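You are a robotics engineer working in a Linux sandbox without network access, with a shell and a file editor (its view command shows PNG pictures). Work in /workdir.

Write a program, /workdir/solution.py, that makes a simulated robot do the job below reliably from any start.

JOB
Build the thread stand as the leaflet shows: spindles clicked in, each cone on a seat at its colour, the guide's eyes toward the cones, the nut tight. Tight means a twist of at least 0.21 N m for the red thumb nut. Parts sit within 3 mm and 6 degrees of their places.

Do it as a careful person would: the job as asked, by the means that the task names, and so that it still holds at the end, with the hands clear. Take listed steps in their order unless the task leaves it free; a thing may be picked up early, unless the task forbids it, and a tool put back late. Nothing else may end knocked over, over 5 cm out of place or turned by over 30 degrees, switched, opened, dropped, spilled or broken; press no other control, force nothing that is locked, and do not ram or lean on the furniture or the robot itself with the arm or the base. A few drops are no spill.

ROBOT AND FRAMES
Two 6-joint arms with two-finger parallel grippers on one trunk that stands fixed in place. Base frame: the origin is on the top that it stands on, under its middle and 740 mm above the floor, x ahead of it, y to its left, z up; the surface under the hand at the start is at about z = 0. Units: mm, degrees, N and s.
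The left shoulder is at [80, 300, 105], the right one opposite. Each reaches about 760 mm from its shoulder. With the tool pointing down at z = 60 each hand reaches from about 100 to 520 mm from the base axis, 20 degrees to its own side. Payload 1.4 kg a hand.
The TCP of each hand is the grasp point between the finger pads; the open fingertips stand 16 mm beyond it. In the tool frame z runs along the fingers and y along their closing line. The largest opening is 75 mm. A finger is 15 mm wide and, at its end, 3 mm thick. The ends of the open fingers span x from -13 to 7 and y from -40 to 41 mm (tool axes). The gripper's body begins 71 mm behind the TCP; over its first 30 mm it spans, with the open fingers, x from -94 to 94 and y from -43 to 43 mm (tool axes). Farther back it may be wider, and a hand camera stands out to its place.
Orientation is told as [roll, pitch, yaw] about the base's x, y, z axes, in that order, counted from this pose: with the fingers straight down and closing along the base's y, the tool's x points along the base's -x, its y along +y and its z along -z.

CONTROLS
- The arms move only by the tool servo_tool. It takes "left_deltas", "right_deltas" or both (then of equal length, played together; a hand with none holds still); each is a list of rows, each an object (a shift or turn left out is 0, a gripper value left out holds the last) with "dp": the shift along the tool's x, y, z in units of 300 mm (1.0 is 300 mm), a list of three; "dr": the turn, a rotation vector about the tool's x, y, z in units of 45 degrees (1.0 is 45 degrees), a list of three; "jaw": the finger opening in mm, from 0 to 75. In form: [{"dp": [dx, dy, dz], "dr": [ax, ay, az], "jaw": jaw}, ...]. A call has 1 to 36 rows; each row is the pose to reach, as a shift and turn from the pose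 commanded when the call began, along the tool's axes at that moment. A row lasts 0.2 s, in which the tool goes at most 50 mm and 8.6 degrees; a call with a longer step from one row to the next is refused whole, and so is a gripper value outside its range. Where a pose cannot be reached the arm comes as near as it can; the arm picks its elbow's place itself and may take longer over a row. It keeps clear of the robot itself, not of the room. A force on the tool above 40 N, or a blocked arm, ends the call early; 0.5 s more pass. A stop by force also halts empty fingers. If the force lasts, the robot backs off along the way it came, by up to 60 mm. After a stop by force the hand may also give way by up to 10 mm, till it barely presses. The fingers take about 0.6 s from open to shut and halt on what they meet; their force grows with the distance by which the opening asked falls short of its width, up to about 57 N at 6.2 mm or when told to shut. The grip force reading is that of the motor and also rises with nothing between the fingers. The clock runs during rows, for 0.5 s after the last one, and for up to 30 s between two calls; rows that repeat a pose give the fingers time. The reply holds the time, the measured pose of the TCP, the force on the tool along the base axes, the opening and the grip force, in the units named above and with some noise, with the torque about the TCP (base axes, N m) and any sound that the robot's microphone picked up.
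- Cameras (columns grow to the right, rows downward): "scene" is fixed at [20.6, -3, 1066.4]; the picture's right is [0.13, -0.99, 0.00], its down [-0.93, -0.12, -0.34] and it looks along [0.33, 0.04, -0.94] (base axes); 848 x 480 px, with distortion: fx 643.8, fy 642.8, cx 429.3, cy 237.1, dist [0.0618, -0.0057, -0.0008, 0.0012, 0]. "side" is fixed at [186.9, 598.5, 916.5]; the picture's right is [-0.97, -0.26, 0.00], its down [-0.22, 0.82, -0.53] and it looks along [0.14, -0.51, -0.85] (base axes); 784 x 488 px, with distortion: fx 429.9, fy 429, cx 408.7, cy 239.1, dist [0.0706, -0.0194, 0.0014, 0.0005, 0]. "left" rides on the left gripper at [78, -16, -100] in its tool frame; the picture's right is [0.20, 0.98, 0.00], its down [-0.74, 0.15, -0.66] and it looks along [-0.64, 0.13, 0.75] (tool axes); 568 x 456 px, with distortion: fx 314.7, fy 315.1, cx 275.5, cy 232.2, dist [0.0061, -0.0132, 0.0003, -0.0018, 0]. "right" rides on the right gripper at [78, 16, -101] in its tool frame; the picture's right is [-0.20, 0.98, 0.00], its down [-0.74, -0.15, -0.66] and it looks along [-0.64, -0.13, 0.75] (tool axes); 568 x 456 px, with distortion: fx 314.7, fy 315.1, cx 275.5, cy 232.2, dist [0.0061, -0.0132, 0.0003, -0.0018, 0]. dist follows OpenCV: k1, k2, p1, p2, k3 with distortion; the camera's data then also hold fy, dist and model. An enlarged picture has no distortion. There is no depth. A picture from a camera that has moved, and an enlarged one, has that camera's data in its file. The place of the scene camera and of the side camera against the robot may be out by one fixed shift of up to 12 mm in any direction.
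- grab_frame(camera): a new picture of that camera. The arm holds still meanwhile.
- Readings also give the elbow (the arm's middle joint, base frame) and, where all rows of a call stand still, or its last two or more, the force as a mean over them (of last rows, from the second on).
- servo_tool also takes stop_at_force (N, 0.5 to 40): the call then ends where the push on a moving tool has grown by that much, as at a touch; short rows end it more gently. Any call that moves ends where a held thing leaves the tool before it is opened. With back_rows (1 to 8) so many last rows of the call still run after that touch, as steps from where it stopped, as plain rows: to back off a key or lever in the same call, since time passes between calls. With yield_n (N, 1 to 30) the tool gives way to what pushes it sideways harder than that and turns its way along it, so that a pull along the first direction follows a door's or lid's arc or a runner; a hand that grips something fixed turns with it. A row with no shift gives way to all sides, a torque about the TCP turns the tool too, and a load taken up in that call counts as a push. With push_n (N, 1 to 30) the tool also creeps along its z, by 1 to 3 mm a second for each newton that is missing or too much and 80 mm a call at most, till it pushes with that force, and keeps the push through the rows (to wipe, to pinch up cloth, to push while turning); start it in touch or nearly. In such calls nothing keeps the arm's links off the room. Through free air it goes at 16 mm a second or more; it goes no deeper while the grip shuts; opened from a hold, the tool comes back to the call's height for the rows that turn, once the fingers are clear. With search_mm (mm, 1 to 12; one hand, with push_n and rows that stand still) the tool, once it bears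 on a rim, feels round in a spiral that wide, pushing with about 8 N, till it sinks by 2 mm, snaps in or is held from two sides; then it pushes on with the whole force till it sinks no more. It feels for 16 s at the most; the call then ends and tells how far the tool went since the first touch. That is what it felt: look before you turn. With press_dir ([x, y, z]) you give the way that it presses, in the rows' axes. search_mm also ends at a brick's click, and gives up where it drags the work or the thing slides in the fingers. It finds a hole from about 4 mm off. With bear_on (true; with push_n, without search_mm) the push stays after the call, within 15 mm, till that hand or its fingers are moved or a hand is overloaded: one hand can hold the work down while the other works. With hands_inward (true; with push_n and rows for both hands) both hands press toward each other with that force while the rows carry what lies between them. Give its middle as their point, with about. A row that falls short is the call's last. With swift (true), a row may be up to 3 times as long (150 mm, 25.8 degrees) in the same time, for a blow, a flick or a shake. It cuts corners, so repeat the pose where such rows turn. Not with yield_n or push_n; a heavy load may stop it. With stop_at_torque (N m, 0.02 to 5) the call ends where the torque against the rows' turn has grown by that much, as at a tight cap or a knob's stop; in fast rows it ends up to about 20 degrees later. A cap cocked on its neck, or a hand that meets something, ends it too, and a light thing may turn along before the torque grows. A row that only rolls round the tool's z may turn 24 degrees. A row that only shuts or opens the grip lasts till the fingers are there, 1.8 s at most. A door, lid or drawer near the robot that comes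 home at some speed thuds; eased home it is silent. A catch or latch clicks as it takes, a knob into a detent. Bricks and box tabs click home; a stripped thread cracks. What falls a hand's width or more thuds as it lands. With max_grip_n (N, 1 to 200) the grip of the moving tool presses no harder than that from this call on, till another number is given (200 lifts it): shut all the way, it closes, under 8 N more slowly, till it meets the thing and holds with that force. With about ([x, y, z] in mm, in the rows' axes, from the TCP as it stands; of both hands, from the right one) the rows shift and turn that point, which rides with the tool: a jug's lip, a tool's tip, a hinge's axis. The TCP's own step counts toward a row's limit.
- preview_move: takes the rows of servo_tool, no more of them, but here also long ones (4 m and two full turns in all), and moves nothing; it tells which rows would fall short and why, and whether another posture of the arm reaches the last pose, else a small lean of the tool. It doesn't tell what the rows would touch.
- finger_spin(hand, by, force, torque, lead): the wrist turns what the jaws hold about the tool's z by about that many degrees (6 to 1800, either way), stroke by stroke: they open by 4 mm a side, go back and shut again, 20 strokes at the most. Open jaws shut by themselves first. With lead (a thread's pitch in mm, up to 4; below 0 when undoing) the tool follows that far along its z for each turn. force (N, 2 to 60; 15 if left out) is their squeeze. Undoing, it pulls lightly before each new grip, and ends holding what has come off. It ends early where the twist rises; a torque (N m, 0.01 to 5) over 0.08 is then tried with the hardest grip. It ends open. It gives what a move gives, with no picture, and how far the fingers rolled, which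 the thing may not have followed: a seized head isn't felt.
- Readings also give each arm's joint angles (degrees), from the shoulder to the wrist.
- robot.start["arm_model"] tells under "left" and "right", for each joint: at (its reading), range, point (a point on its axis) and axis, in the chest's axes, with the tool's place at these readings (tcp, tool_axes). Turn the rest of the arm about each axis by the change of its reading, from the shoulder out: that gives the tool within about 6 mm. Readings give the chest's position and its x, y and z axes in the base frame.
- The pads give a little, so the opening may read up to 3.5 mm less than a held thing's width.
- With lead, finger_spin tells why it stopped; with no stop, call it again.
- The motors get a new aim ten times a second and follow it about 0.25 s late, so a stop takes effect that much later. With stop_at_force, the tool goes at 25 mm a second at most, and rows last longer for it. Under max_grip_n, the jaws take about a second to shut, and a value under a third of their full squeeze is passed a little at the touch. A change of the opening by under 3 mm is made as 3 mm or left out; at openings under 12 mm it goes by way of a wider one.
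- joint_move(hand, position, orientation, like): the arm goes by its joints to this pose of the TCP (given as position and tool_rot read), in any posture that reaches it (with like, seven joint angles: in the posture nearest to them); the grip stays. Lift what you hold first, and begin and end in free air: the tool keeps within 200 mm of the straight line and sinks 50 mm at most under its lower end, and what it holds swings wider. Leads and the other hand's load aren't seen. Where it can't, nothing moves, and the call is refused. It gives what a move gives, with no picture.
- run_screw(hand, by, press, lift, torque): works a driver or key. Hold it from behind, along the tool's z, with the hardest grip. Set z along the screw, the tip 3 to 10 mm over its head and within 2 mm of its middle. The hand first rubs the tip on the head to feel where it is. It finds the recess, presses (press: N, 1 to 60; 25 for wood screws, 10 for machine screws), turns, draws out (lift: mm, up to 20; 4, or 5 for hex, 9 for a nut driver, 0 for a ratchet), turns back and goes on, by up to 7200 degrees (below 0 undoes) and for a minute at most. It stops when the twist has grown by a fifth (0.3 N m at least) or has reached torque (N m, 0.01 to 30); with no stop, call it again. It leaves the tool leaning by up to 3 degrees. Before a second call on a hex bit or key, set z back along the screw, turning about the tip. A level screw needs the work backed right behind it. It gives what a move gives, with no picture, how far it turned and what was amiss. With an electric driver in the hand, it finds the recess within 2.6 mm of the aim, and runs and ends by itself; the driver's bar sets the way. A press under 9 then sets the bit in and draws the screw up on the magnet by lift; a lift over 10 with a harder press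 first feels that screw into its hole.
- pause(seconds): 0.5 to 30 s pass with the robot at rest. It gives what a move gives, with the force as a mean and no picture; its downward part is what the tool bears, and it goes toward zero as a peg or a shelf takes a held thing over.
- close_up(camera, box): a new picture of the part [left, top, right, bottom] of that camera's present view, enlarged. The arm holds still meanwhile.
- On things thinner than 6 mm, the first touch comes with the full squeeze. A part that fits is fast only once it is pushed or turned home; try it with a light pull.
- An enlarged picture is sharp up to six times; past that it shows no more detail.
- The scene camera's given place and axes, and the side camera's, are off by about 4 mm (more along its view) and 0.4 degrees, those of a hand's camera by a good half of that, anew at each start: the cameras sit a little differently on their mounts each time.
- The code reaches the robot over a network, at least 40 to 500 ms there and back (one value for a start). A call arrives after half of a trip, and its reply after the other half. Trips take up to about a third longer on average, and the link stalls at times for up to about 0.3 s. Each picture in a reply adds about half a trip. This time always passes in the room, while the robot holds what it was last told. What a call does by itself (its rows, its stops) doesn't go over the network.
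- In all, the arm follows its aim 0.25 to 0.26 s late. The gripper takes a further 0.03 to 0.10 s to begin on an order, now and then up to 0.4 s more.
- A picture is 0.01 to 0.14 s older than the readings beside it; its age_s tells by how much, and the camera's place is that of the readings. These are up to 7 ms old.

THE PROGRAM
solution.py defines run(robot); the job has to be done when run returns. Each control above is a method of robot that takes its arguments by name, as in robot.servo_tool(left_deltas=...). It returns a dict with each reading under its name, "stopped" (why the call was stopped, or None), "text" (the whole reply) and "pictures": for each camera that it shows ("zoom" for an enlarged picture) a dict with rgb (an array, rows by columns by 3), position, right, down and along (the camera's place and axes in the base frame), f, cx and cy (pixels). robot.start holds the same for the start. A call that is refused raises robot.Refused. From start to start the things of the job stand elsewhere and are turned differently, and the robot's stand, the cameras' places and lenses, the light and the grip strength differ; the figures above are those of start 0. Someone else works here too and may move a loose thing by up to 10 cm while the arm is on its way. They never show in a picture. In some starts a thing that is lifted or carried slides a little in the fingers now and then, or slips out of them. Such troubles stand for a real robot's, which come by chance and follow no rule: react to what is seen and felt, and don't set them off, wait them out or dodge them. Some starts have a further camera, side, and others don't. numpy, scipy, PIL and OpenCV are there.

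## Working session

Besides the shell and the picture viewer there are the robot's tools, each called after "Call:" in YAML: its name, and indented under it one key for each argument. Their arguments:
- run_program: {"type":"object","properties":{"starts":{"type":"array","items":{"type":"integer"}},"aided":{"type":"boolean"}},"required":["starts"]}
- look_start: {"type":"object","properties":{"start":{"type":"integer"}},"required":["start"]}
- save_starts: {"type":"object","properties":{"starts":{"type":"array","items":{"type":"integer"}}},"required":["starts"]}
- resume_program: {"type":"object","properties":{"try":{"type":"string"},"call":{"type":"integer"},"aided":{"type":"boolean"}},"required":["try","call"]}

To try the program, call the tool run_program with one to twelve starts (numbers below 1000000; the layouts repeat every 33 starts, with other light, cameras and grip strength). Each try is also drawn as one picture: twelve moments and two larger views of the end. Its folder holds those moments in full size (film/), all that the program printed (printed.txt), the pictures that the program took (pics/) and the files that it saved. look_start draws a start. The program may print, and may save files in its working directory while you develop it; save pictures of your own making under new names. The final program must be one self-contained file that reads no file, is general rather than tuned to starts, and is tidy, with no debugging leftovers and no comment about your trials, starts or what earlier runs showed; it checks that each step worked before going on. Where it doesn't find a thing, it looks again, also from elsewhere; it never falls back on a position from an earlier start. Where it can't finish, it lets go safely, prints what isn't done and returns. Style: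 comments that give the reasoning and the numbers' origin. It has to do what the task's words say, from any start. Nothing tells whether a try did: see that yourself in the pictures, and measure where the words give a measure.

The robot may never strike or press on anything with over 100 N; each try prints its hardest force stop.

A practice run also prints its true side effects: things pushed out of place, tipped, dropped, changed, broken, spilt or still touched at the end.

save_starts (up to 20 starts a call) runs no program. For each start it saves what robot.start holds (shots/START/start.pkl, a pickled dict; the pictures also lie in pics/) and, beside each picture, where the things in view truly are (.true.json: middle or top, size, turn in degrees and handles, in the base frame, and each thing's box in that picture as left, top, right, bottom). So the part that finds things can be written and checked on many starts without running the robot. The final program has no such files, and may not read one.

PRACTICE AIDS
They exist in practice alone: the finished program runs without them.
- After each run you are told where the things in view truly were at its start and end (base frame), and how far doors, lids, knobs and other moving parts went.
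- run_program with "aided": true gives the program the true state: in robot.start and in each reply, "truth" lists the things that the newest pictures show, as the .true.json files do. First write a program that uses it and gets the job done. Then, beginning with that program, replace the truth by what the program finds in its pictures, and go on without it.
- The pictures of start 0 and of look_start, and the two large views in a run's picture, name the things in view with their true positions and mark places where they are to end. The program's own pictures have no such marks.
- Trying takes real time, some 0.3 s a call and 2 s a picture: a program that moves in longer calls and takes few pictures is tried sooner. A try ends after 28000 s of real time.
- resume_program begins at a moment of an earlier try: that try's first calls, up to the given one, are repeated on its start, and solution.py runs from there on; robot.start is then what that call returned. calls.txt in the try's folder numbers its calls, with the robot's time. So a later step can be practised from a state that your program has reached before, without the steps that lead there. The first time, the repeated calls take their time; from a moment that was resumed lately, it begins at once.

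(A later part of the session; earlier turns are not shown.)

```bash
cd /workdir; cat src/85_nut.py src/88_mending.py
```

```text
# ----------------------------------------------------------------------------------------------
# The nut. No wrist can point straight down at that height, so the tilted hand swings round the
# stud, stroke by stroke. The thread is right-handed, with a pitch of 1 mm.
# ----------------------------------------------------------------------------------------------
TIGHT = 0.21 + 0.14  # N m: the job's twist, and a margin for what the joints' friction hides
MAST_PLAY = 4  # degrees each way, for 14 mm in a socket of 15
AJAR = 44  # the opening that clears the nut's corners on the way back


def stroke_span(cell, arm, grip, nut):
    """The widest span of headings (degrees, low to high) through which a grip can turn the nut."""
    headings = np.arange(0, 360, 5)
    q = arm.joints_for(np.stack([nut.T @ shift(0, 0, h) @ turn(2, headings * DEG) @ grip.pose for h in (1, 9)], 1))
    free = arm.slack(q).min(1) > 4
    if free.any():
        free[free] = cell.room(arm, q[free, 0], AJAR, cell.standing(nut)) > 2.5
    # Two rounds, as a span may pass zero.
    runs = [list(run) for is_free, run in itertools.groupby(range(2 * len(free)), lambda k: free[k % len(free)])
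            if is_free]
    widest = max(runs, key=len, default=[0])
    # Strokes of over 90 degrees would save little.
    spare = max(5 * (widest[-1] - widest[0]) - 90, 0) / 2
    return 5 * widest[0] + spare, 5 * widest[-1] - spare


def sight_nut(view, nut, bar, others):
    """Measures the bar, which may have turned in its play, and then the nut on the stud above it.
    Returns both as seen."""
    seen_bar, seen_nut = bar.at(level(*bar.T[:3, 3], yaw_of(bar.T))), nut.at(nut.T)
    sweep([view], seen_bar, turn(2, np.arange(-12, 12.1) * DEG), 4, 1, [*others, seen_nut])
    seen_bar.cov = spread(seen_bar.T, (0.6, 0.6, 3), (2, 2, 1.5))
    fit([view], [seen_bar], 2, [*others, seen_nut])
    seen_nut.T = seen_bar.T @ shift(0, 0, 12 + 7)
    sideways = unit(np.cross(UP, seen_nut.T[:3, 3] - view.camera.T[:3, 3]))
    sweep([view], seen_nut, KEYED, 9, 0.5, [*others, seen_bar], [UP, sideways / 2])
    seen_nut.cov = spread(seen_nut.T, (1, 1, 0.01), (0.4, 0.4, 3))
    fit([view], [seen_nut], 2, [*others, seen_bar])
    note("nut", [view], [seen_nut, seen_bar], apply(inv(seen_bar.T), seen_nut.T[:3, 3]) - 12 * UP)
    if seen_bar.support < MATCH:
        raise Trouble("the bar does not show clearly")
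    if seen_nut.support < MATCH:
        raise Lost(nut, "is not on the stud")
    return seen_nut, seen_bar


class Strokes:
    """An arm's strokes round the stud. Headings are in degrees and fall as the nut goes down."""

    def __init__(self, cell, nut, bar):
        self.cell, self.nut, self.bar = cell, nut, bar
        self.goal = nut.T = nut.site.target.T @ nut.site.pose
        self.height = self.askew = 7.0
        spans = [(*stroke_span(cell, arm, grip, nut), arm, grip)
                 for arm in cell.arms for grip in KINDS[NUT].grips if grip.cost < 1]
        self.low, self.high, self.arm, self.grip = max(
            spans, key=lambda span: span[1] - span[0] - np.linalg.norm(span[2].tcp()[:3, 3] - nut.T[:3, 3]) / 30
            + cell.random.uniform(0, 20 * cell.whim))
        if self.high - self.low < 20:
            raise Trouble("no hand has room to turn the nut")
        self.middle = (self.low + self.high) / 2
        note("strokes", self.arm.name, self.low, self.high, self.arm.joints_for(self.tool(self.high)) / DEG)

    def tool(self, heading):
        return self.goal @ shift(0, 0, self.height + 1) @ turn(2, np.multiply(heading, DEG)) @ self.grip.pose

    def heading(self):
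        return self.middle + yaw_of(self.grip.pose @ inv(self.tool(self.middle)) @ self.arm.tcp() @ inv(self.grip.pose)) / DEG

    def come(self):
        arm, T = self.arm, self.tool(self.middle)
        self.cell.park(self.cell.other(arm))
        self.cell.travel(arm, arm.joints_for(T @ shift(0, 0, -free_length(arm, T, -T[:3, 2], 40))), AJAR)
        arm.glide(T, 12)

    def swing(self, heading, jaw, step=8.0, wait=1, **options):
        """Returns the twist (N m) with which the hand then turns the nut down."""
        start = self.heading()
        headings = np.linspace(start, heading, int(abs(heading - start) / step) + 2)[1:]
        self.arm.follow(self.arm.joints_for(self.tool(headings)), jaw, wait, **options)
        lever = self.goal[:3, 3] + 10 * UP - self.arm.tcp()[:3, 3]
        twist = self.arm.reading("wrist_torque") - np.cross(lever, self.arm.reading("contact_force")) / 1000
        note("swing", self.heading(), jaw, float(twist[2]), self.arm.reading("wrist_torque"), self.arm.reading("contact_force"),
             self.arm.gape(), twist_between(self.tool(self.heading()), self.arm.tcp()))
        return twist[2]

    def look(self):
        """With the fingers open: measures the nut's height, the stud's place and the bar's turn."""
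        cell = self.cell
        view = cell.view(self.arm, self.goal[:3, 3], 150)
        self.nut.T = shift(UP * self.height) @ self.goal
        nut, bar = sight_nut(view, self.nut, self.bar, cell.standing(self.nut, self.bar))
        self.bar.T, self.height = bar.T, max(apply(inv(bar.T), nut.T[:3, 3])[2] - 12, 0)
        self.goal = level(*(nut.T[:3, 3] - UP * self.height), yaw_of(self.goal))
        self.askew = wrap(yaw_of(bar.T) - yaw_of(cell.things[0].T)) / DEG

    def run_down(self):
        """Quick strokes till the twist rises with the nut down on the bar, which the pictures tell
        to about a mm. Returns the twist of the free nut."""
        twists, span, stopped = [], self.high - self.low, False
        for _ in range(15):
            self.swing(self.middle, AJAR)
            self.look()
            if self.height < (1.6 if stopped else 0.1):
                return np.median(twists) if twists else 0.1
            for _ in range(int(np.clip(self.height * 360 / span, 1, 900 / span))):
                self.swing(self.high, AJAR)
                try:
                    twists.append(self.swing(self.low, 0, max_grip_n=40, stop_at_torque=0.3))
                    self.height, stopped = max(self.height - span / 400, 0), False
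                except Stopped:
                    stopped = True
                    break
        raise Trouble("the nut does not run down the stud")

    def slacken(self):
        """Undoes the nut by 70 degrees, which frees the bar; each stroke loses 8 to the mast's play."""
        for _ in range(int(np.ceil(70 / (self.high - self.low - 8)))):
            self.swing(self.low, AJAR)
            self.swing(self.high, 0, max_grip_n=60)
        self.swing(self.middle, AJAR)
        self.look()

    def tighten(self, free):
        """Turns on by 8 degrees at a time, till the twist is high enough."""
        for _ in range(int(600 / (self.high - self.low)) + 1):
            self.swing(self.high, AJAR)
            self.arm.jaws(0, 6, max_grip_n=60)
            for heading in np.arange(self.high - 8, self.low - 1, -8):
                if self.swing(heading, 0, 3, 0) - free >= TIGHT:
                    return
        raise Trouble("the nut does not get tight")

    def square_up(self):
        """Turning the nut drags the mast round by its play, and the clamped bar with it. They are
        turned back with a grip that is too light to undo the nut."""
        for attempt in range(5):
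            self.arm.ramp([self.arm.q])
            self.arm.jaws(AJAR)
            self.look()
            if abs(self.askew) < 2.5 + attempt / 2:
                return
            self.arm.jaws(0, 8, max_grip_n=10)
            self.swing(self.heading() - 0.7 * self.askew, 0, 1.5, 0)
        raise Trouble("the bar stands askew")


def turn_bar(cell, bar, degrees):
    """Takes the bar beside the nut and turns it on the mast."""
    grips = bar_grips((-108, -36, 36, 108), (0,), 20, 12) + KINDS[BAR].grips
    options = stances(cell, bar, bar.T, 0, cell.standing(bar), itertools.product(cell.arms, grips), True)
    note("PLAN turn bar", degrees, sorted(round(cost, 1) for cost, _ in options.values())[:3])
    for arm, grip in sorted(options, key=lambda option: options[option][0])[:1]:
        cell.park(cell.other(arm))
        take_hold(cell, arm, bar, grip)
        try:
            arm.glide(bar.T @ turn(2, degrees * DEG) @ inv(arm.in_hand), 4)
        finally:
            let_go(arm)


def screw_down(cell, nut, bar):
    strokes = Strokes(cell, nut, bar)
    strokes.come()
    free = strokes.run_down()
    # The strokes jog the loose bar round to the end of its play, all of 6 degrees, so it is set
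    # square on the mast before it is clamped. Undoing leaves the mast at its own end of play.
    # If that has failed twice, the mast's play has to make up for it.
    strokes.slacken()
    if abs(strokes.askew - MAST_PLAY) > 2 and cell.whim < 1:
        draw_back(strokes.arm, nut)
        turn_bar(cell, bar, MAST_PLAY - strokes.askew)
        strokes.come()
        strokes.look()
    strokes.tighten(free)
    strokes.square_up()
    if strokes.height > 1.8:
        raise Trouble("the nut is stuck above the bar")
    draw_back(strokes.arm, nut)


# ----------------------------------------------------------------------------------------------
# Mending: finding again what has been moved or dropped.
# ----------------------------------------------------------------------------------------------
SHOWS = {BASE: "white", SEAT: "grey", NUT: "red", SPINDLE: "thin", MAST: "thin", BAR: "black"}
PLAIN_TOP = Shape([box((-170, 170), (-46, 50), (PLATE_TOP - 1, PLATE_TOP))])


def tint_of(thing):
    return SHOWS.get(thing.shape, thing.name.split()[0])


def tumbles(thing):
    """Poses in which a dropped thing may come to rest, on the table or on the base: upright, or
    leaning on something no higher than a cone. The steps move its ends by about 10 mm."""
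    step, round_part = min(1200 / thing.size(), 30), thing.shape not in (BAR, MAST)
    tilts = (*RESTS[thing.shape][1:], *np.arange(step, 90 if thing.shape is BAR else 181, step))
    rests = [T for T in (resting(thing.shape, tilt) for tilt in tilts) if apply(T, thing.shape.corners)[:, 2].max() < 110]
    poses = np.vstack([KEYED if round_part else yaws(step), *(yaws(step) @ T for T in rests)])
    return np.vstack([poses, shift(PLATE_TOP * UP) @ poses])


def find_nearby(views, thing, known):
    """A thing may be where it was after all, or have dropped straight down and stayed upright."""
    trials = [(T, (4,)) for T in (thing.T, *thing.haunts)]
    trials += [(level(*thing.T[:2, 3], z, yaw_of(thing.T)), (24, 6)) for z in (0, PLATE_TOP + 1)]
    best, merit = None, 0.58
    for T, reaches in trials:
        match = thing.at(T)
        edges = confirm(views, match, known, reaches)
        note("likely", [match], float(edges))
        if edges > merit and match.support > 0.55 and match.seen > 40:
            best, merit = match, edges + 0.05
    return best


def look_alikes(thing):
    """Colour tells neither which end of a rod is which, nor on which face a square one lies."""
    upended = [shift(0, 0, thing.shape.high[2] * k) @ turn(1, k * np.pi) for k in (0, 1)]
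    return {BAR: bar_rolls(0, 90, -90), SPINDLE: upended, NUT: upended,
            MAST: [T @ roll for T in upended for roll in yaws(45, 90)]}.get(thing.shape, KEYED)


def find_anywhere(cell, views, area, thing, known):
    """The best match for a thing in an area, in any way that it can lie."""
    if thing.shape is BASE:
        return Survey(views, cell.tables, *area).find(thing.name, BASE, "white", yaws(3, 180), known, END_FOR_END)
    # What looks alike is left out. For bright steel, that is all but the base's plain top.
    tint = tint_of(thing)
    for view in views:
        if tint == "thin":
            view.ignore([known[0], *(arm.body()[-1] for arm in cell.arms)])
            view.ignore([Thing("top", PLAIN_TOP, known[0].T)], 0)
        view.ignore([other for other in known[1:] if tint in ("thin", tint_of(other))])
    match = Survey(views, cell.tables, *area).find(thing.name, thing.shape, tint, tumbles(thing), known,
                                                   look_alikes(thing), True)
    return match and examine(cell, match, known)


def examine(cell, match, known):
    """Enlarged pictures from two sides tell whether a match is true, and which way round it lies."""
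    middle, views, points = match.middle(), [], apply(match.T, match.shape.corners[::5])
    arm = min(cell.arms, key=lambda arm: np.linalg.norm(middle - arm.foot[:3, 3]) + 300 * bool(arm.held))
    postures = cell.outlooks(arm, middle, (200, 450), (35, 80))
    sides = unit((arm.frames(postures)[-1] @ arm.lens_mount())[:, :3, 3] - middle)
    for _ in range(2):
        costs = sum(8 * sides @ unit(view.camera.T[:3, 3] - middle) for view in views)
        if cell.go_and_look(arm, postures, points, known, costs):
            views.append(cell.view(arm, middle, match.size() + 30))
    if not views:
        return match
    ways = [match.at(match.T @ variant) for variant in look_alikes(match)]
    for way in ways:
        confirm(views, way, known, (6, 3), True)
    best = max(ways, key=lambda way: way.support)
    note("examined", ways)
    note("best", views, [best])
    return best if best.support > SURE[best.shape] else None


def refind(cell, thing):
    """Looks for a thing round its last place, then all over the table."""
    riders = [other for other in cell.things if other.site] if thing.shape is BASE else []
    known = cell.standing(thing, *riders)
    here, span = thing.middle()[:2], 130 + thing.size() / 2
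    cell.things.remove(thing) if thing.shape is not BASE else None
    cell.unknown = [Thing("somewhere", Shape([box((-span, span), (-span, span), (0, 105))]), shift(*here, 0))]
    try:
        for area in ((here - span, here + span), TABLE):
            views = look_over(cell, *area, 4 if area is not TABLE else 3)
            found = views and (find_nearby(views, thing, cell.standing(thing))
                               or find_anywhere(cell, views, area, thing, known))
            if found:
                break
        else:
            raise Trouble(f"the {thing.name} is nowhere to be seen")
    finally:
        cell.unknown = []
        cell.things.append(thing) if thing.shape is not BASE else None
    note("REFOUND", views[:4], [found], twist_between(thing.T, found.T)[3:])
    if np.linalg.norm((found.T - thing.T)[:3, 3]) > 6:
        thing.site = None
    if not thing.site:
        thing.T = found.T
    for rider in sorted(riders, key=lambda rider: rider.site.target is not thing):
        rider.T = rider.site.target.T @ rider.site.pose


def back_off(cell, arm):
    """Gets a hand out of whatever it touches: a loaded one upward, an empty one along its axis."""
    if arm.held:
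        if clearance([arm.held.at(arm.held.T[None])], cell.standing() + cell.fixtures)[0] < 20:
            lift(cell, arm, 20)
    elif cell.room(arm, arm.q[None])[0] < 15:
        arm.jaws(min(arm.gape() + GAPE, 75))
        T = arm.tcp()
        arm.glide(T @ shift(0, 0, -free_length(arm, T, -T[:3, 2], 50)), 10)


def disengage(cell):
    """Frees both hands. If both are at work, an empty one leaves; as either may be in the other's
    way, each gets a second turn."""
    for arm in 2 * sorted(cell.arms, key=lambda arm: bool(arm.held)):
        with contextlib.suppress(Trouble):
            back_off(cell, arm)
            if not arm.held and not cell.other(arm).is_parked():
                cell.park(arm)


def mend(cell):
    disengage(cell)
    for thing in cell.things[:]:
        if thing.lost and thing in cell.standing():
            for arm in cell.arms:
                if not arm.held:
                    arm.jaws(75)
            refind(cell, thing)
        thing.lost = False


def persist(cell, step, *arguments):
    """Does a step and mends what goes wrong. Each new attempt is planned a little differently."""
    for attempt in range(9):
        cell.whim = min(attempt / 2, 2.5)
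        try:
            if attempt:
                mend(cell)
            return step(cell, *arguments)
        # A fit to a picture that shows next to nothing may fail in its arithmetic.
        except (Trouble, ValueError) as trouble:
            print(f"Trouble: {trouble}.")
            note("TROUBLE", trouble, traceback.format_exc()[-600:])
            last = trouble
    raise Trouble(last)


def put_down(cell, arm):
    """Frees a hand: its part goes to the first free spot that it can reach."""
    for T in itertools.islice(free_spots(cell, arm.held, cell.standing()), 40) if arm.held else ():
        for tilt in RESTS[arm.held.shape]:
            with contextlib.suppress(Trouble):
                set_down(cell, arm, T @ resting(arm.held.shape, tilt))
            if not arm.held:
                return


def stand_down(cell):
    """Puts down what the hands hold, and takes them out of the way."""
    disengage(cell)
    for arm in cell.arms:
        put_down(cell, arm)
    for arm in cell.arms + cell.arms:
        with contextlib.suppress(Trouble):
            cell.park(arm)
```

```bash
cd /workdir; cat src/90_job.py; cat dev/devtools.py
```

```text
# ----------------------------------------------------------------------------------------------
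# The job, in the leaflet's order.
# ----------------------------------------------------------------------------------------------
KIT = {BASE: 1, SPINDLE: 5, SEAT: 5, CONE: 5, MAST: 1, BAR: 1, NUT: 1, LEAFLET: 1}


def get_ready(cell):
    """Calibrates the arms and finds all things. Returns the colours of the five places."""
    cell.things, cell.unknown = [], [canopy(205, True)]
    for arm in cell.arms:
        cell.park(arm)
    fixed = [cell.view(name) for name in cell.fixed]
    cell.tables = table_colours(fixed)
    base = find_base(cell, fixed)
    cell.things, guess, sightings = [base], base.T, {arm: [] for arm in cell.arms}
    # Till the survey, the hands keep above the cones, and higher still while they may be 3 cm off.
    # As long as the mast's place is not known, they keep above its top.
    mast = mast_room(cell, *([view] for view in fixed))
    cell.unknown = [canopy(125 if mast else 205, True), *mast]
    calibrate(cell, base, sightings, guess, 4, (240, 450), (30, 88))
    mast = mast or mast_room(cell, look_over(cell, *WORK_AREA, 2))
    if not mast:
        raise Trouble("the rack is not to be seen")
    cell.unknown = [canopy(105, True), *mast]
    calibrate(cell, base, sightings, guess, 5, (180, 330), (25, 88))
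    views = []
    for _ in range(3):
        views += look_over(cell, *WORK_AREA, 2)
        things = find_all(cell, views)
        missing = collections.Counter(KIT) - collections.Counter(thing.shape for thing in things)
        note("found", len(views), things)
        if not missing:
            cell.things, cell.unknown = things, []
            colours = read_marks(cell, views)
            if colours:
                return colours
    raise Trouble("some parts are not to be seen")


def of_shape(cell, shape):
    return [thing for thing in cell.things if thing.shape is shape]


def leaflet_steps(cell, colours):
    """Each step is a list of places, each with the parts that may go there. The heights follow
    from the parts' sizes: holes and socket end 6.5 mm above the table, a seat rests on a
    spindle's collar, and the 12 mm bar on the mast's shoulder."""
    base, (mast,) = cell.things[0], of_shape(cell, MAST)
    spindle_top = 6.5 + SPINDLE.high[2]
    cones = {thing.name: thing for thing in of_shape(cell, CONE)}
    return {
        "spindles": [(Site(base, shift(*hole, 6.5), PIN), of_shape(cell, SPINDLE)) for hole in HOLES],
        "seats": [(Site(base, shift(*hole, 21), spindle_top - 21), of_shape(cell, SEAT)) for hole in HOLES],
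        "cones": [(Site(base, shift(*hole, 25), spindle_top - 25), [cones[f"{colour} cone"]])
                  for hole, colour in zip(HOLES, colours)],
        "mast": [(Site(base, shift(*SOCKET, 6.5), SOCKET_TOP - 6.5), [mast])],
        "bar": [(Site(mast, shift(0, 0, SHOULDER), MAST_TOP - SHOULDER), of_shape(cell, BAR))],
        "nut": [(Site(mast, shift(0, 0, SHOULDER + 12), MAST_TOP - SHOULDER - 12), of_shape(cell, NUT))],
    }


def stage_nut(cell, steps):
    """A nut that the finished stand would put out of reach is moved while it can be."""
    finished, poses = [], {cell.things[0]: cell.things[0].T}
    for site, parts in itertools.chain(*list(steps.values())[2:]):
        poses[parts[0]] = poses[site.target] @ site.pose
        finished.append(parts[0].at(poses[parts[0]]))
    *finished, goal = finished
    later = finished + [thing for thing in cell.things if thing.shape not in KINDS]
    (site, (nut,)), = steps["nut"]
    cost = plan(cell, nut, goal.T, rise_for(nut, site), later, 1).cost
    if cost > AWKWARD or nut not in cell.standing():
        better, first, spot = plan_relay(cell, nut, goal.T, rise_for(nut, site), later)
        note("PLAN stage nut", cost, better, spot if spot is None else spot[:2, 3])
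        if first.moves and (better < cost + 2 or nut not in cell.standing()):
            set_down(cell, take_up(cell, nut, first.moves), spot)
    if nut not in cell.standing():
        raise Trouble("there is no place to put the nut down")


def fetch(cell, part, site):
    """Gets a part into a grip that suits its site, if need be by way of the table or the other
    hand. Returns the arm that has it."""
    goal, rise = site.target.T @ site.pose, rise_for(part, site)
    meeting.cache_clear()
    best = plan(cell, part, goal, rise)
    if best.cost > AWKWARD:
        cost, first, spot = plan_relay(cell, part, goal, rise)
        note("PLAN relay", part.name, best.cost, cost, [move.arm.name for move in first.moves], spot if spot is None else spot[:2, 3])
        if cost + 2 < best.cost:
            set_down(cell, take_up(cell, part, first.moves), spot)
            best = plan(cell, part, goal, rise)
    if not best.moves:
        raise Trouble(f"no grip takes the {part.name} to its place")
    note("PLAN", part.name, best.cost, [(move.arm.name, move.grip.width, round(np.arccos(-move.grip.pose[2, 2]) / DEG)) for move in best.moves])
    return take_up(cell, part, best.moves)


def next_choice(cell, places):
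    """The part and the place to do next. The places farthest from the robot come first, so that
    the hand need not reach over finished work, and what is hard to take waits till it has room.
    But the spindle beside the mast stays hard to take, so it gets the first choice of holes."""
    mast, = of_shape(cell, MAST)
    options = sorted(((k, part) for k, (_, parts) in enumerate(places) for part in parts if not part.site),
                     key=lambda option: -np.linalg.norm((cell.things[0].T @ places[option[0]][0].pose)[:2, 3]))
    beside = [(k, part) for k, part in options if part.shape is SPINDLE and np.linalg.norm((part.T - mast.T)[:2, 3]) < 55]
    for choices in (beside, options) if options[1:] else ():
        best = (AWKWARD, None)
        for k, part in choices[:15]:
            site = places[k][0]
            cost = plan(cell, part, site.target.T @ site.pose, rise_for(part, site), longest=1).cost
            if cost < best[0]:
                best = (cost, (k, part))
            if cost < 3.5:
                break
        if best[1]:
            return best[1]
    return options[0]


def fit_part(cell, part, site):
    if site.target.shape is MAST and not site.target.site:
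        # The mast has come out again and has to go in first.
        for arm in cell.arms:
            put_down(cell, arm)
        return
    if not part.site:
        install(cell, fetch(cell, part, site), site)
        checkpoint(cell, part.name)
    if part.shape is NUT:
        screw_down(cell, part, *of_shape(cell, BAR))


def empty_places(places):
    return [(site, parts) for site, parts in places if not any(part.site is site for part in parts)]


def build(cell, steps, undone):
    """Always goes on with the first step that has an empty place. There are 18 places in all."""
    step = None
    for _ in range(18 + 6):
        undone[:] = [name for name in steps if empty_places(steps[name])]
        if not undone:
            return
        if undone[0] not in (step, "bar", "nut"):
            persist(cell, stage_nut, steps)
        step, cell.whim = undone[0], 0
        places = empty_places(steps[step])
        k, part = next_choice(cell, places)
        persist(cell, fit_part, part, places[k][0])
    raise Trouble("parts keep coming off")


def run(robot):
    cell, undone = Cell(robot), ["spindles", "seats", "cones", "mast", "bar", "nut"]
    try:
        persist(cell, rise_from_start)
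        build(cell, leaflet_steps(cell, persist(cell, get_ready)), undone)
        print("The thread stand is built.")
    except Trouble as trouble:
        print(f"Giving up, as {trouble}. Not done: {', '.join(undone)}.")
    finally:
        stand_down(cell)


# ---- development only ----
import os, pickle, time, traceback
np.set_printoptions(precision=2, suppress=True, linewidth=200)
class Spy:
    def __init__(s, robot):
        s.r = robot; s.start = robot.start; s.Refused = robot.Refused; s.log = []; s.n = 0; s.clock = 0
    def __getattr__(s, name):
        def f(**k):
            t = time.time()
            try: r = getattr(s.r, name)(**k)
            except s.Refused as e:
                s.log.append(dict(name=name, args=k, refused=str(e))); raise
            s.n += 1; s.clock = r.get('clock', s.clock)
            lite = dict(r); lite['pictures'] = {c: {a: b for a, b in p.items() if a != 'rgb'} for c, p in r.get('pictures', {}).items()}
            s.log.append(dict(name=name, args=k, reply=lite, n=s.n, dt=time.time() - t))
            for l in r['text'].split('\n'):
                if l and name not in ('close_up', 'grab_frame') and not l.startswith(('clock', 'left_', 'right_', 'chest', 'left joints', 'right joints', 'truth')): say('   |', l[:200])
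            if r.get('truth') and r.get('pictures'): say('   truth', *[f"{t['name'].split()[-1]} {np.round(t['centre'], 1)} yaw {t.get('yaw', 0):.1f};" for t in r['truth'] if t['name'].split()[-1] in WATCHED])
            return r
        return f
WATCHED = ('nut', 'bar', 'mast', 'base')
SPY = None; NOTE_N = [0]; LINES = []; DRAW = [True]
def say(*a):
    LINES.append(f'[{SPY.n if SPY else 0}] ' + ' '.join(str(x) for x in a))
    if ECHO[0]: print(LINES[-1])
ECHO = [False]
def overlay(view, things, others=()):
    im = np.ascontiguousarray(np.clip(view.image, 0, 255).astype(np.uint8)[..., ::-1])
    for t in things:
        pts, px, nr, col = view.outline(t, [*things, *others])
        if not len(pts): continue
        sc = view.scale(pts.mean(0)); off = view.find_edges(px, nr, col, 1.5 + 0.15 * sc)
        for p, o in zip(px, off):
            cv2.circle(im, (int(round(p[0] * 8)), int(round(p[1] * 8))), 8, (0, 255, 0) if abs(o) < 0.8 + 0.15 * sc else (0, 0, 255), -1, cv2.LINE_AA, 3)
    return im
def note(*a):
    out = []; views = things = None
    for x in a:
        if isinstance(x, list) and x and isinstance(x[0], View): views = x
        elif isinstance(x, list) and x and isinstance(x[0], Thing):
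            things = x; out += [f'<{t.name} {t.T[:3, 3].round(1)} lean {lean_of(t.T) / DEG:.1f} yaw {yaw_of(t.T) / DEG:.1f} sup {getattr(t, "support", -1):.2f}/{getattr(t, "seen", -1)}>' for t in x]
        elif isinstance(x, np.ndarray) and x.shape == (6,) and np.abs(x[:3]).max() < 0.5: out.append(f'rot{(x[:3] / DEG).round(2)} mm{x[3:].round(2)}')
        elif isinstance(x, (float, np.floating)): out.append(f'{x:.2f}')
        else: out.append(x)
    if views and things and DRAW[0]:
        NOTE_N[0] += 1; os.makedirs('ov', exist_ok=True)
        ims = [overlay(v, things, [t for t in CELL[0].things if all(np.abs(t.T - u.T).max() > 8 or t.shape is not u.shape for u in things)] if CELL[0] else ()) for v in views]; H = max(i.shape[0] for i in ims)
        name = f'ov_{NOTE_N[0]:03d}.jpg'
        cv2.imwrite(name, np.hstack([np.pad(i, ((0, H - i.shape[0]), (0, 2), (0, 0))) for i in ims]), [1, 85]); out.append(name)
    say(*out)
CELL = [None]
def truth_things(start):
    return start.get('truth', [])
def dev_run(robot, body):
    global SPY
    SPY = Spy(robot); t0 = time.time(); c0 = time.process_time()
    try: body(SPY)
    except Exception:
        say(traceback.format_exc()); print(traceback.format_exc()[-900:])
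    finally:
        start = dict(robot.start)
        pickle.dump(dict(start=start, log=SPY.log), open('log.pkl', 'wb'))
        open('notes.txt', 'w').write('\n'.join(LINES) + '\n')
        print(f'calls {SPY.n} clock {SPY.clock:.0f} real {time.time() - t0:.0f} cpu {time.process_time() - c0:.0f}')
```

```bash
cd /workdir; cat dev/ed.py; cp -r src /tmp/w/src_042; cat > dev/final.py <<'EOF'
"""Builds the final solution.py: the sources without the development notes."""
import ast, glob, re, sys, collections
src = ''.join(open(f).read() for f in sorted(glob.glob('/workdir/src/*.py')))
drop = set()
for node in ast.walk(ast.parse(src)):
    if isinstance(node, ast.Expr) and isinstance(node.value, ast.Call) and getattr(node.value.func, 'id', '') in ('note', 'checkpoint'):
        drop |= set(range(node.lineno, node.end_lineno + 1))
        calls = {getattr(c.func, 'id', getattr(c.func, 'attr', '')) for c in ast.walk(node.value) if isinstance(c, ast.Call)}
        odd = calls - {'note', 'checkpoint', 'float', 'twist_between', 'inv', 'apply', 'reading', 'gape', 'offset', 'tcp', 'round', 'arccos', 'len', 'sorted', 'values', 'array', 'tolist', 'heading', 'tool', 'joints_for', 'format_exc'}
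        if odd: print('calls inside a note', node.lineno, odd)
out = ''.join(l for i, l in enumerate(src.splitlines(True), 1) if i not in drop)
tree = ast.parse(out)
open(sys.argv[1] if sys.argv[1:] else '/workdir/solution.py', 'w').write(out)
# lint
words = collections.Counter(re.findall(r'[A-Za-z_]\w*', '\n'.join(l.split('#')[0] for l in out.splitlines())))
loads = collections.Counter(n.id for n in ast.walk(tree) if isinstance(n, ast.Name) and isinstance(n.ctx, ast.Load))
attrs = collections.Counter(n.attr for n in ast.walk(tree) if isinstance(n, ast.Attribute) and isinstance(n.ctx, ast.Load))
for n in tree.body:
    names = [n.name] if isinstance(n, (ast.FunctionDef, ast.ClassDef)) else [a.asname or a.name for a in n.names] if isinstance(n, (ast.Import, ast.ImportFrom)) else [t.id for t in ast.walk(n) if isinstance(t, ast.Name) and isinstance(t.ctx, ast.Store)]
    for name in names:
        if not loads[name] and name != 'run': print('unused global', name)
    if isinstance(n, ast.ClassDef):
        for m in n.body:
            if isinstance(m, ast.FunctionDef) and not attrs[m.name] and not m.name.startswith('__'): print('unused method', n.name, m.name)
for n in ast.walk(tree):
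    if isinstance(n, ast.Attribute) and isinstance(n.ctx, ast.Store) and not attrs[n.attr]: print('attribute never read', n.attr, n.lineno)
    if isinstance(n, ast.FunctionDef):
        st = {x.id for x in ast.walk(n) if isinstance(x, ast.Name) and isinstance(x.ctx, ast.Store)} | {a.arg for a in n.args.args}
        ld = {x.id for x in ast.walk(n) if isinstance(x, ast.Name) and isinstance(x.ctx, ast.Load)}
        if st - ld - {'_', 'self'}: print('unused local', n.name, st - ld - {'_', 'self'})
import builtins
defined = set(dir(builtins)) | {x.id for x in ast.walk(tree) if isinstance(x, ast.Name) and isinstance(x.ctx, ast.Store)} | {x.name for x in ast.walk(tree) if isinstance(x, (ast.FunctionDef, ast.ClassDef, ast.ExceptHandler))} | {x.arg for x in ast.walk(tree) if isinstance(x, ast.arg)} | {a.asname or a.name for x in ast.walk(tree) if isinstance(x, (ast.Import, ast.ImportFrom)) for a in x.names}
print('undefined', set(loads) - defined)
for i, l in enumerate(out.splitlines(), 1):
    if len(l) > 120: print('long', i, len(l), l.strip()[:70])
print(len(out.splitlines()), 'lines')
EOF
python3 dev/final.py /tmp/w/final_try.py
```

```text
def sub(f,a,b):
    p='/workdir/src/'+f; s=open(p).read(); assert s.count(a)==1,(f,a,s.count(a)); open(p,'w').write(s.replace(a,b))
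def between(f,a,b,new):
    p='/workdir/src/'+f; s=open(p).read(); assert s.count(a)==1,(f,a,s.count(a)); i=s.index(a); j=s.index(b,i) if b else len(s); open(p,'w').write(s[:i]+new+s[j:])
calls inside a note 1526 {'fit_model'}
unused global swing
unused global fit_model
unused local calibrate {'guess'}
unused local places {'score'}
attribute never read merit 1328
undefined set()
long 253 124 rows.append(np.hstack([apply(T, own[:, :3]), own[:, 3:6] @ T[:3, :3].T
long 1268 121 thing.cov = spread(thing.T, (5, 5, 20 * (thing.shape in (MAST, BAR)) +
long 1321 122 reaches = (60, 20) if shape is LEAFLET else (12, 6, 3) if tumbled else
long 1450 121 seen = max((fit_base(view, Thing("base", BASE, T @ end), 50) for end i
long 1627 125 costs = np.where(lowest > 0.5 - grace, strain(arm, q, 3 - grace), np.i
long 1705 126 poses[:, :3, :3] = Rotation.from_rotvec(cell.random.normal(0, scatter,
long 1825 125 for _, spin in stances(cell, part, shift(3 * UP) @ goal, rise - 3, cel
long 2283 126 return self.middle + yaw_of(self.grip.pose @ inv(self.tool(self.middle
long 2410 122 rests = [T for T in (resting(thing.shape, tilt) for tilt in tilts) if 
long 2665 122 beside = [(k, part) for k, part in options if part.shape is SPINDLE an
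2721 lines
```

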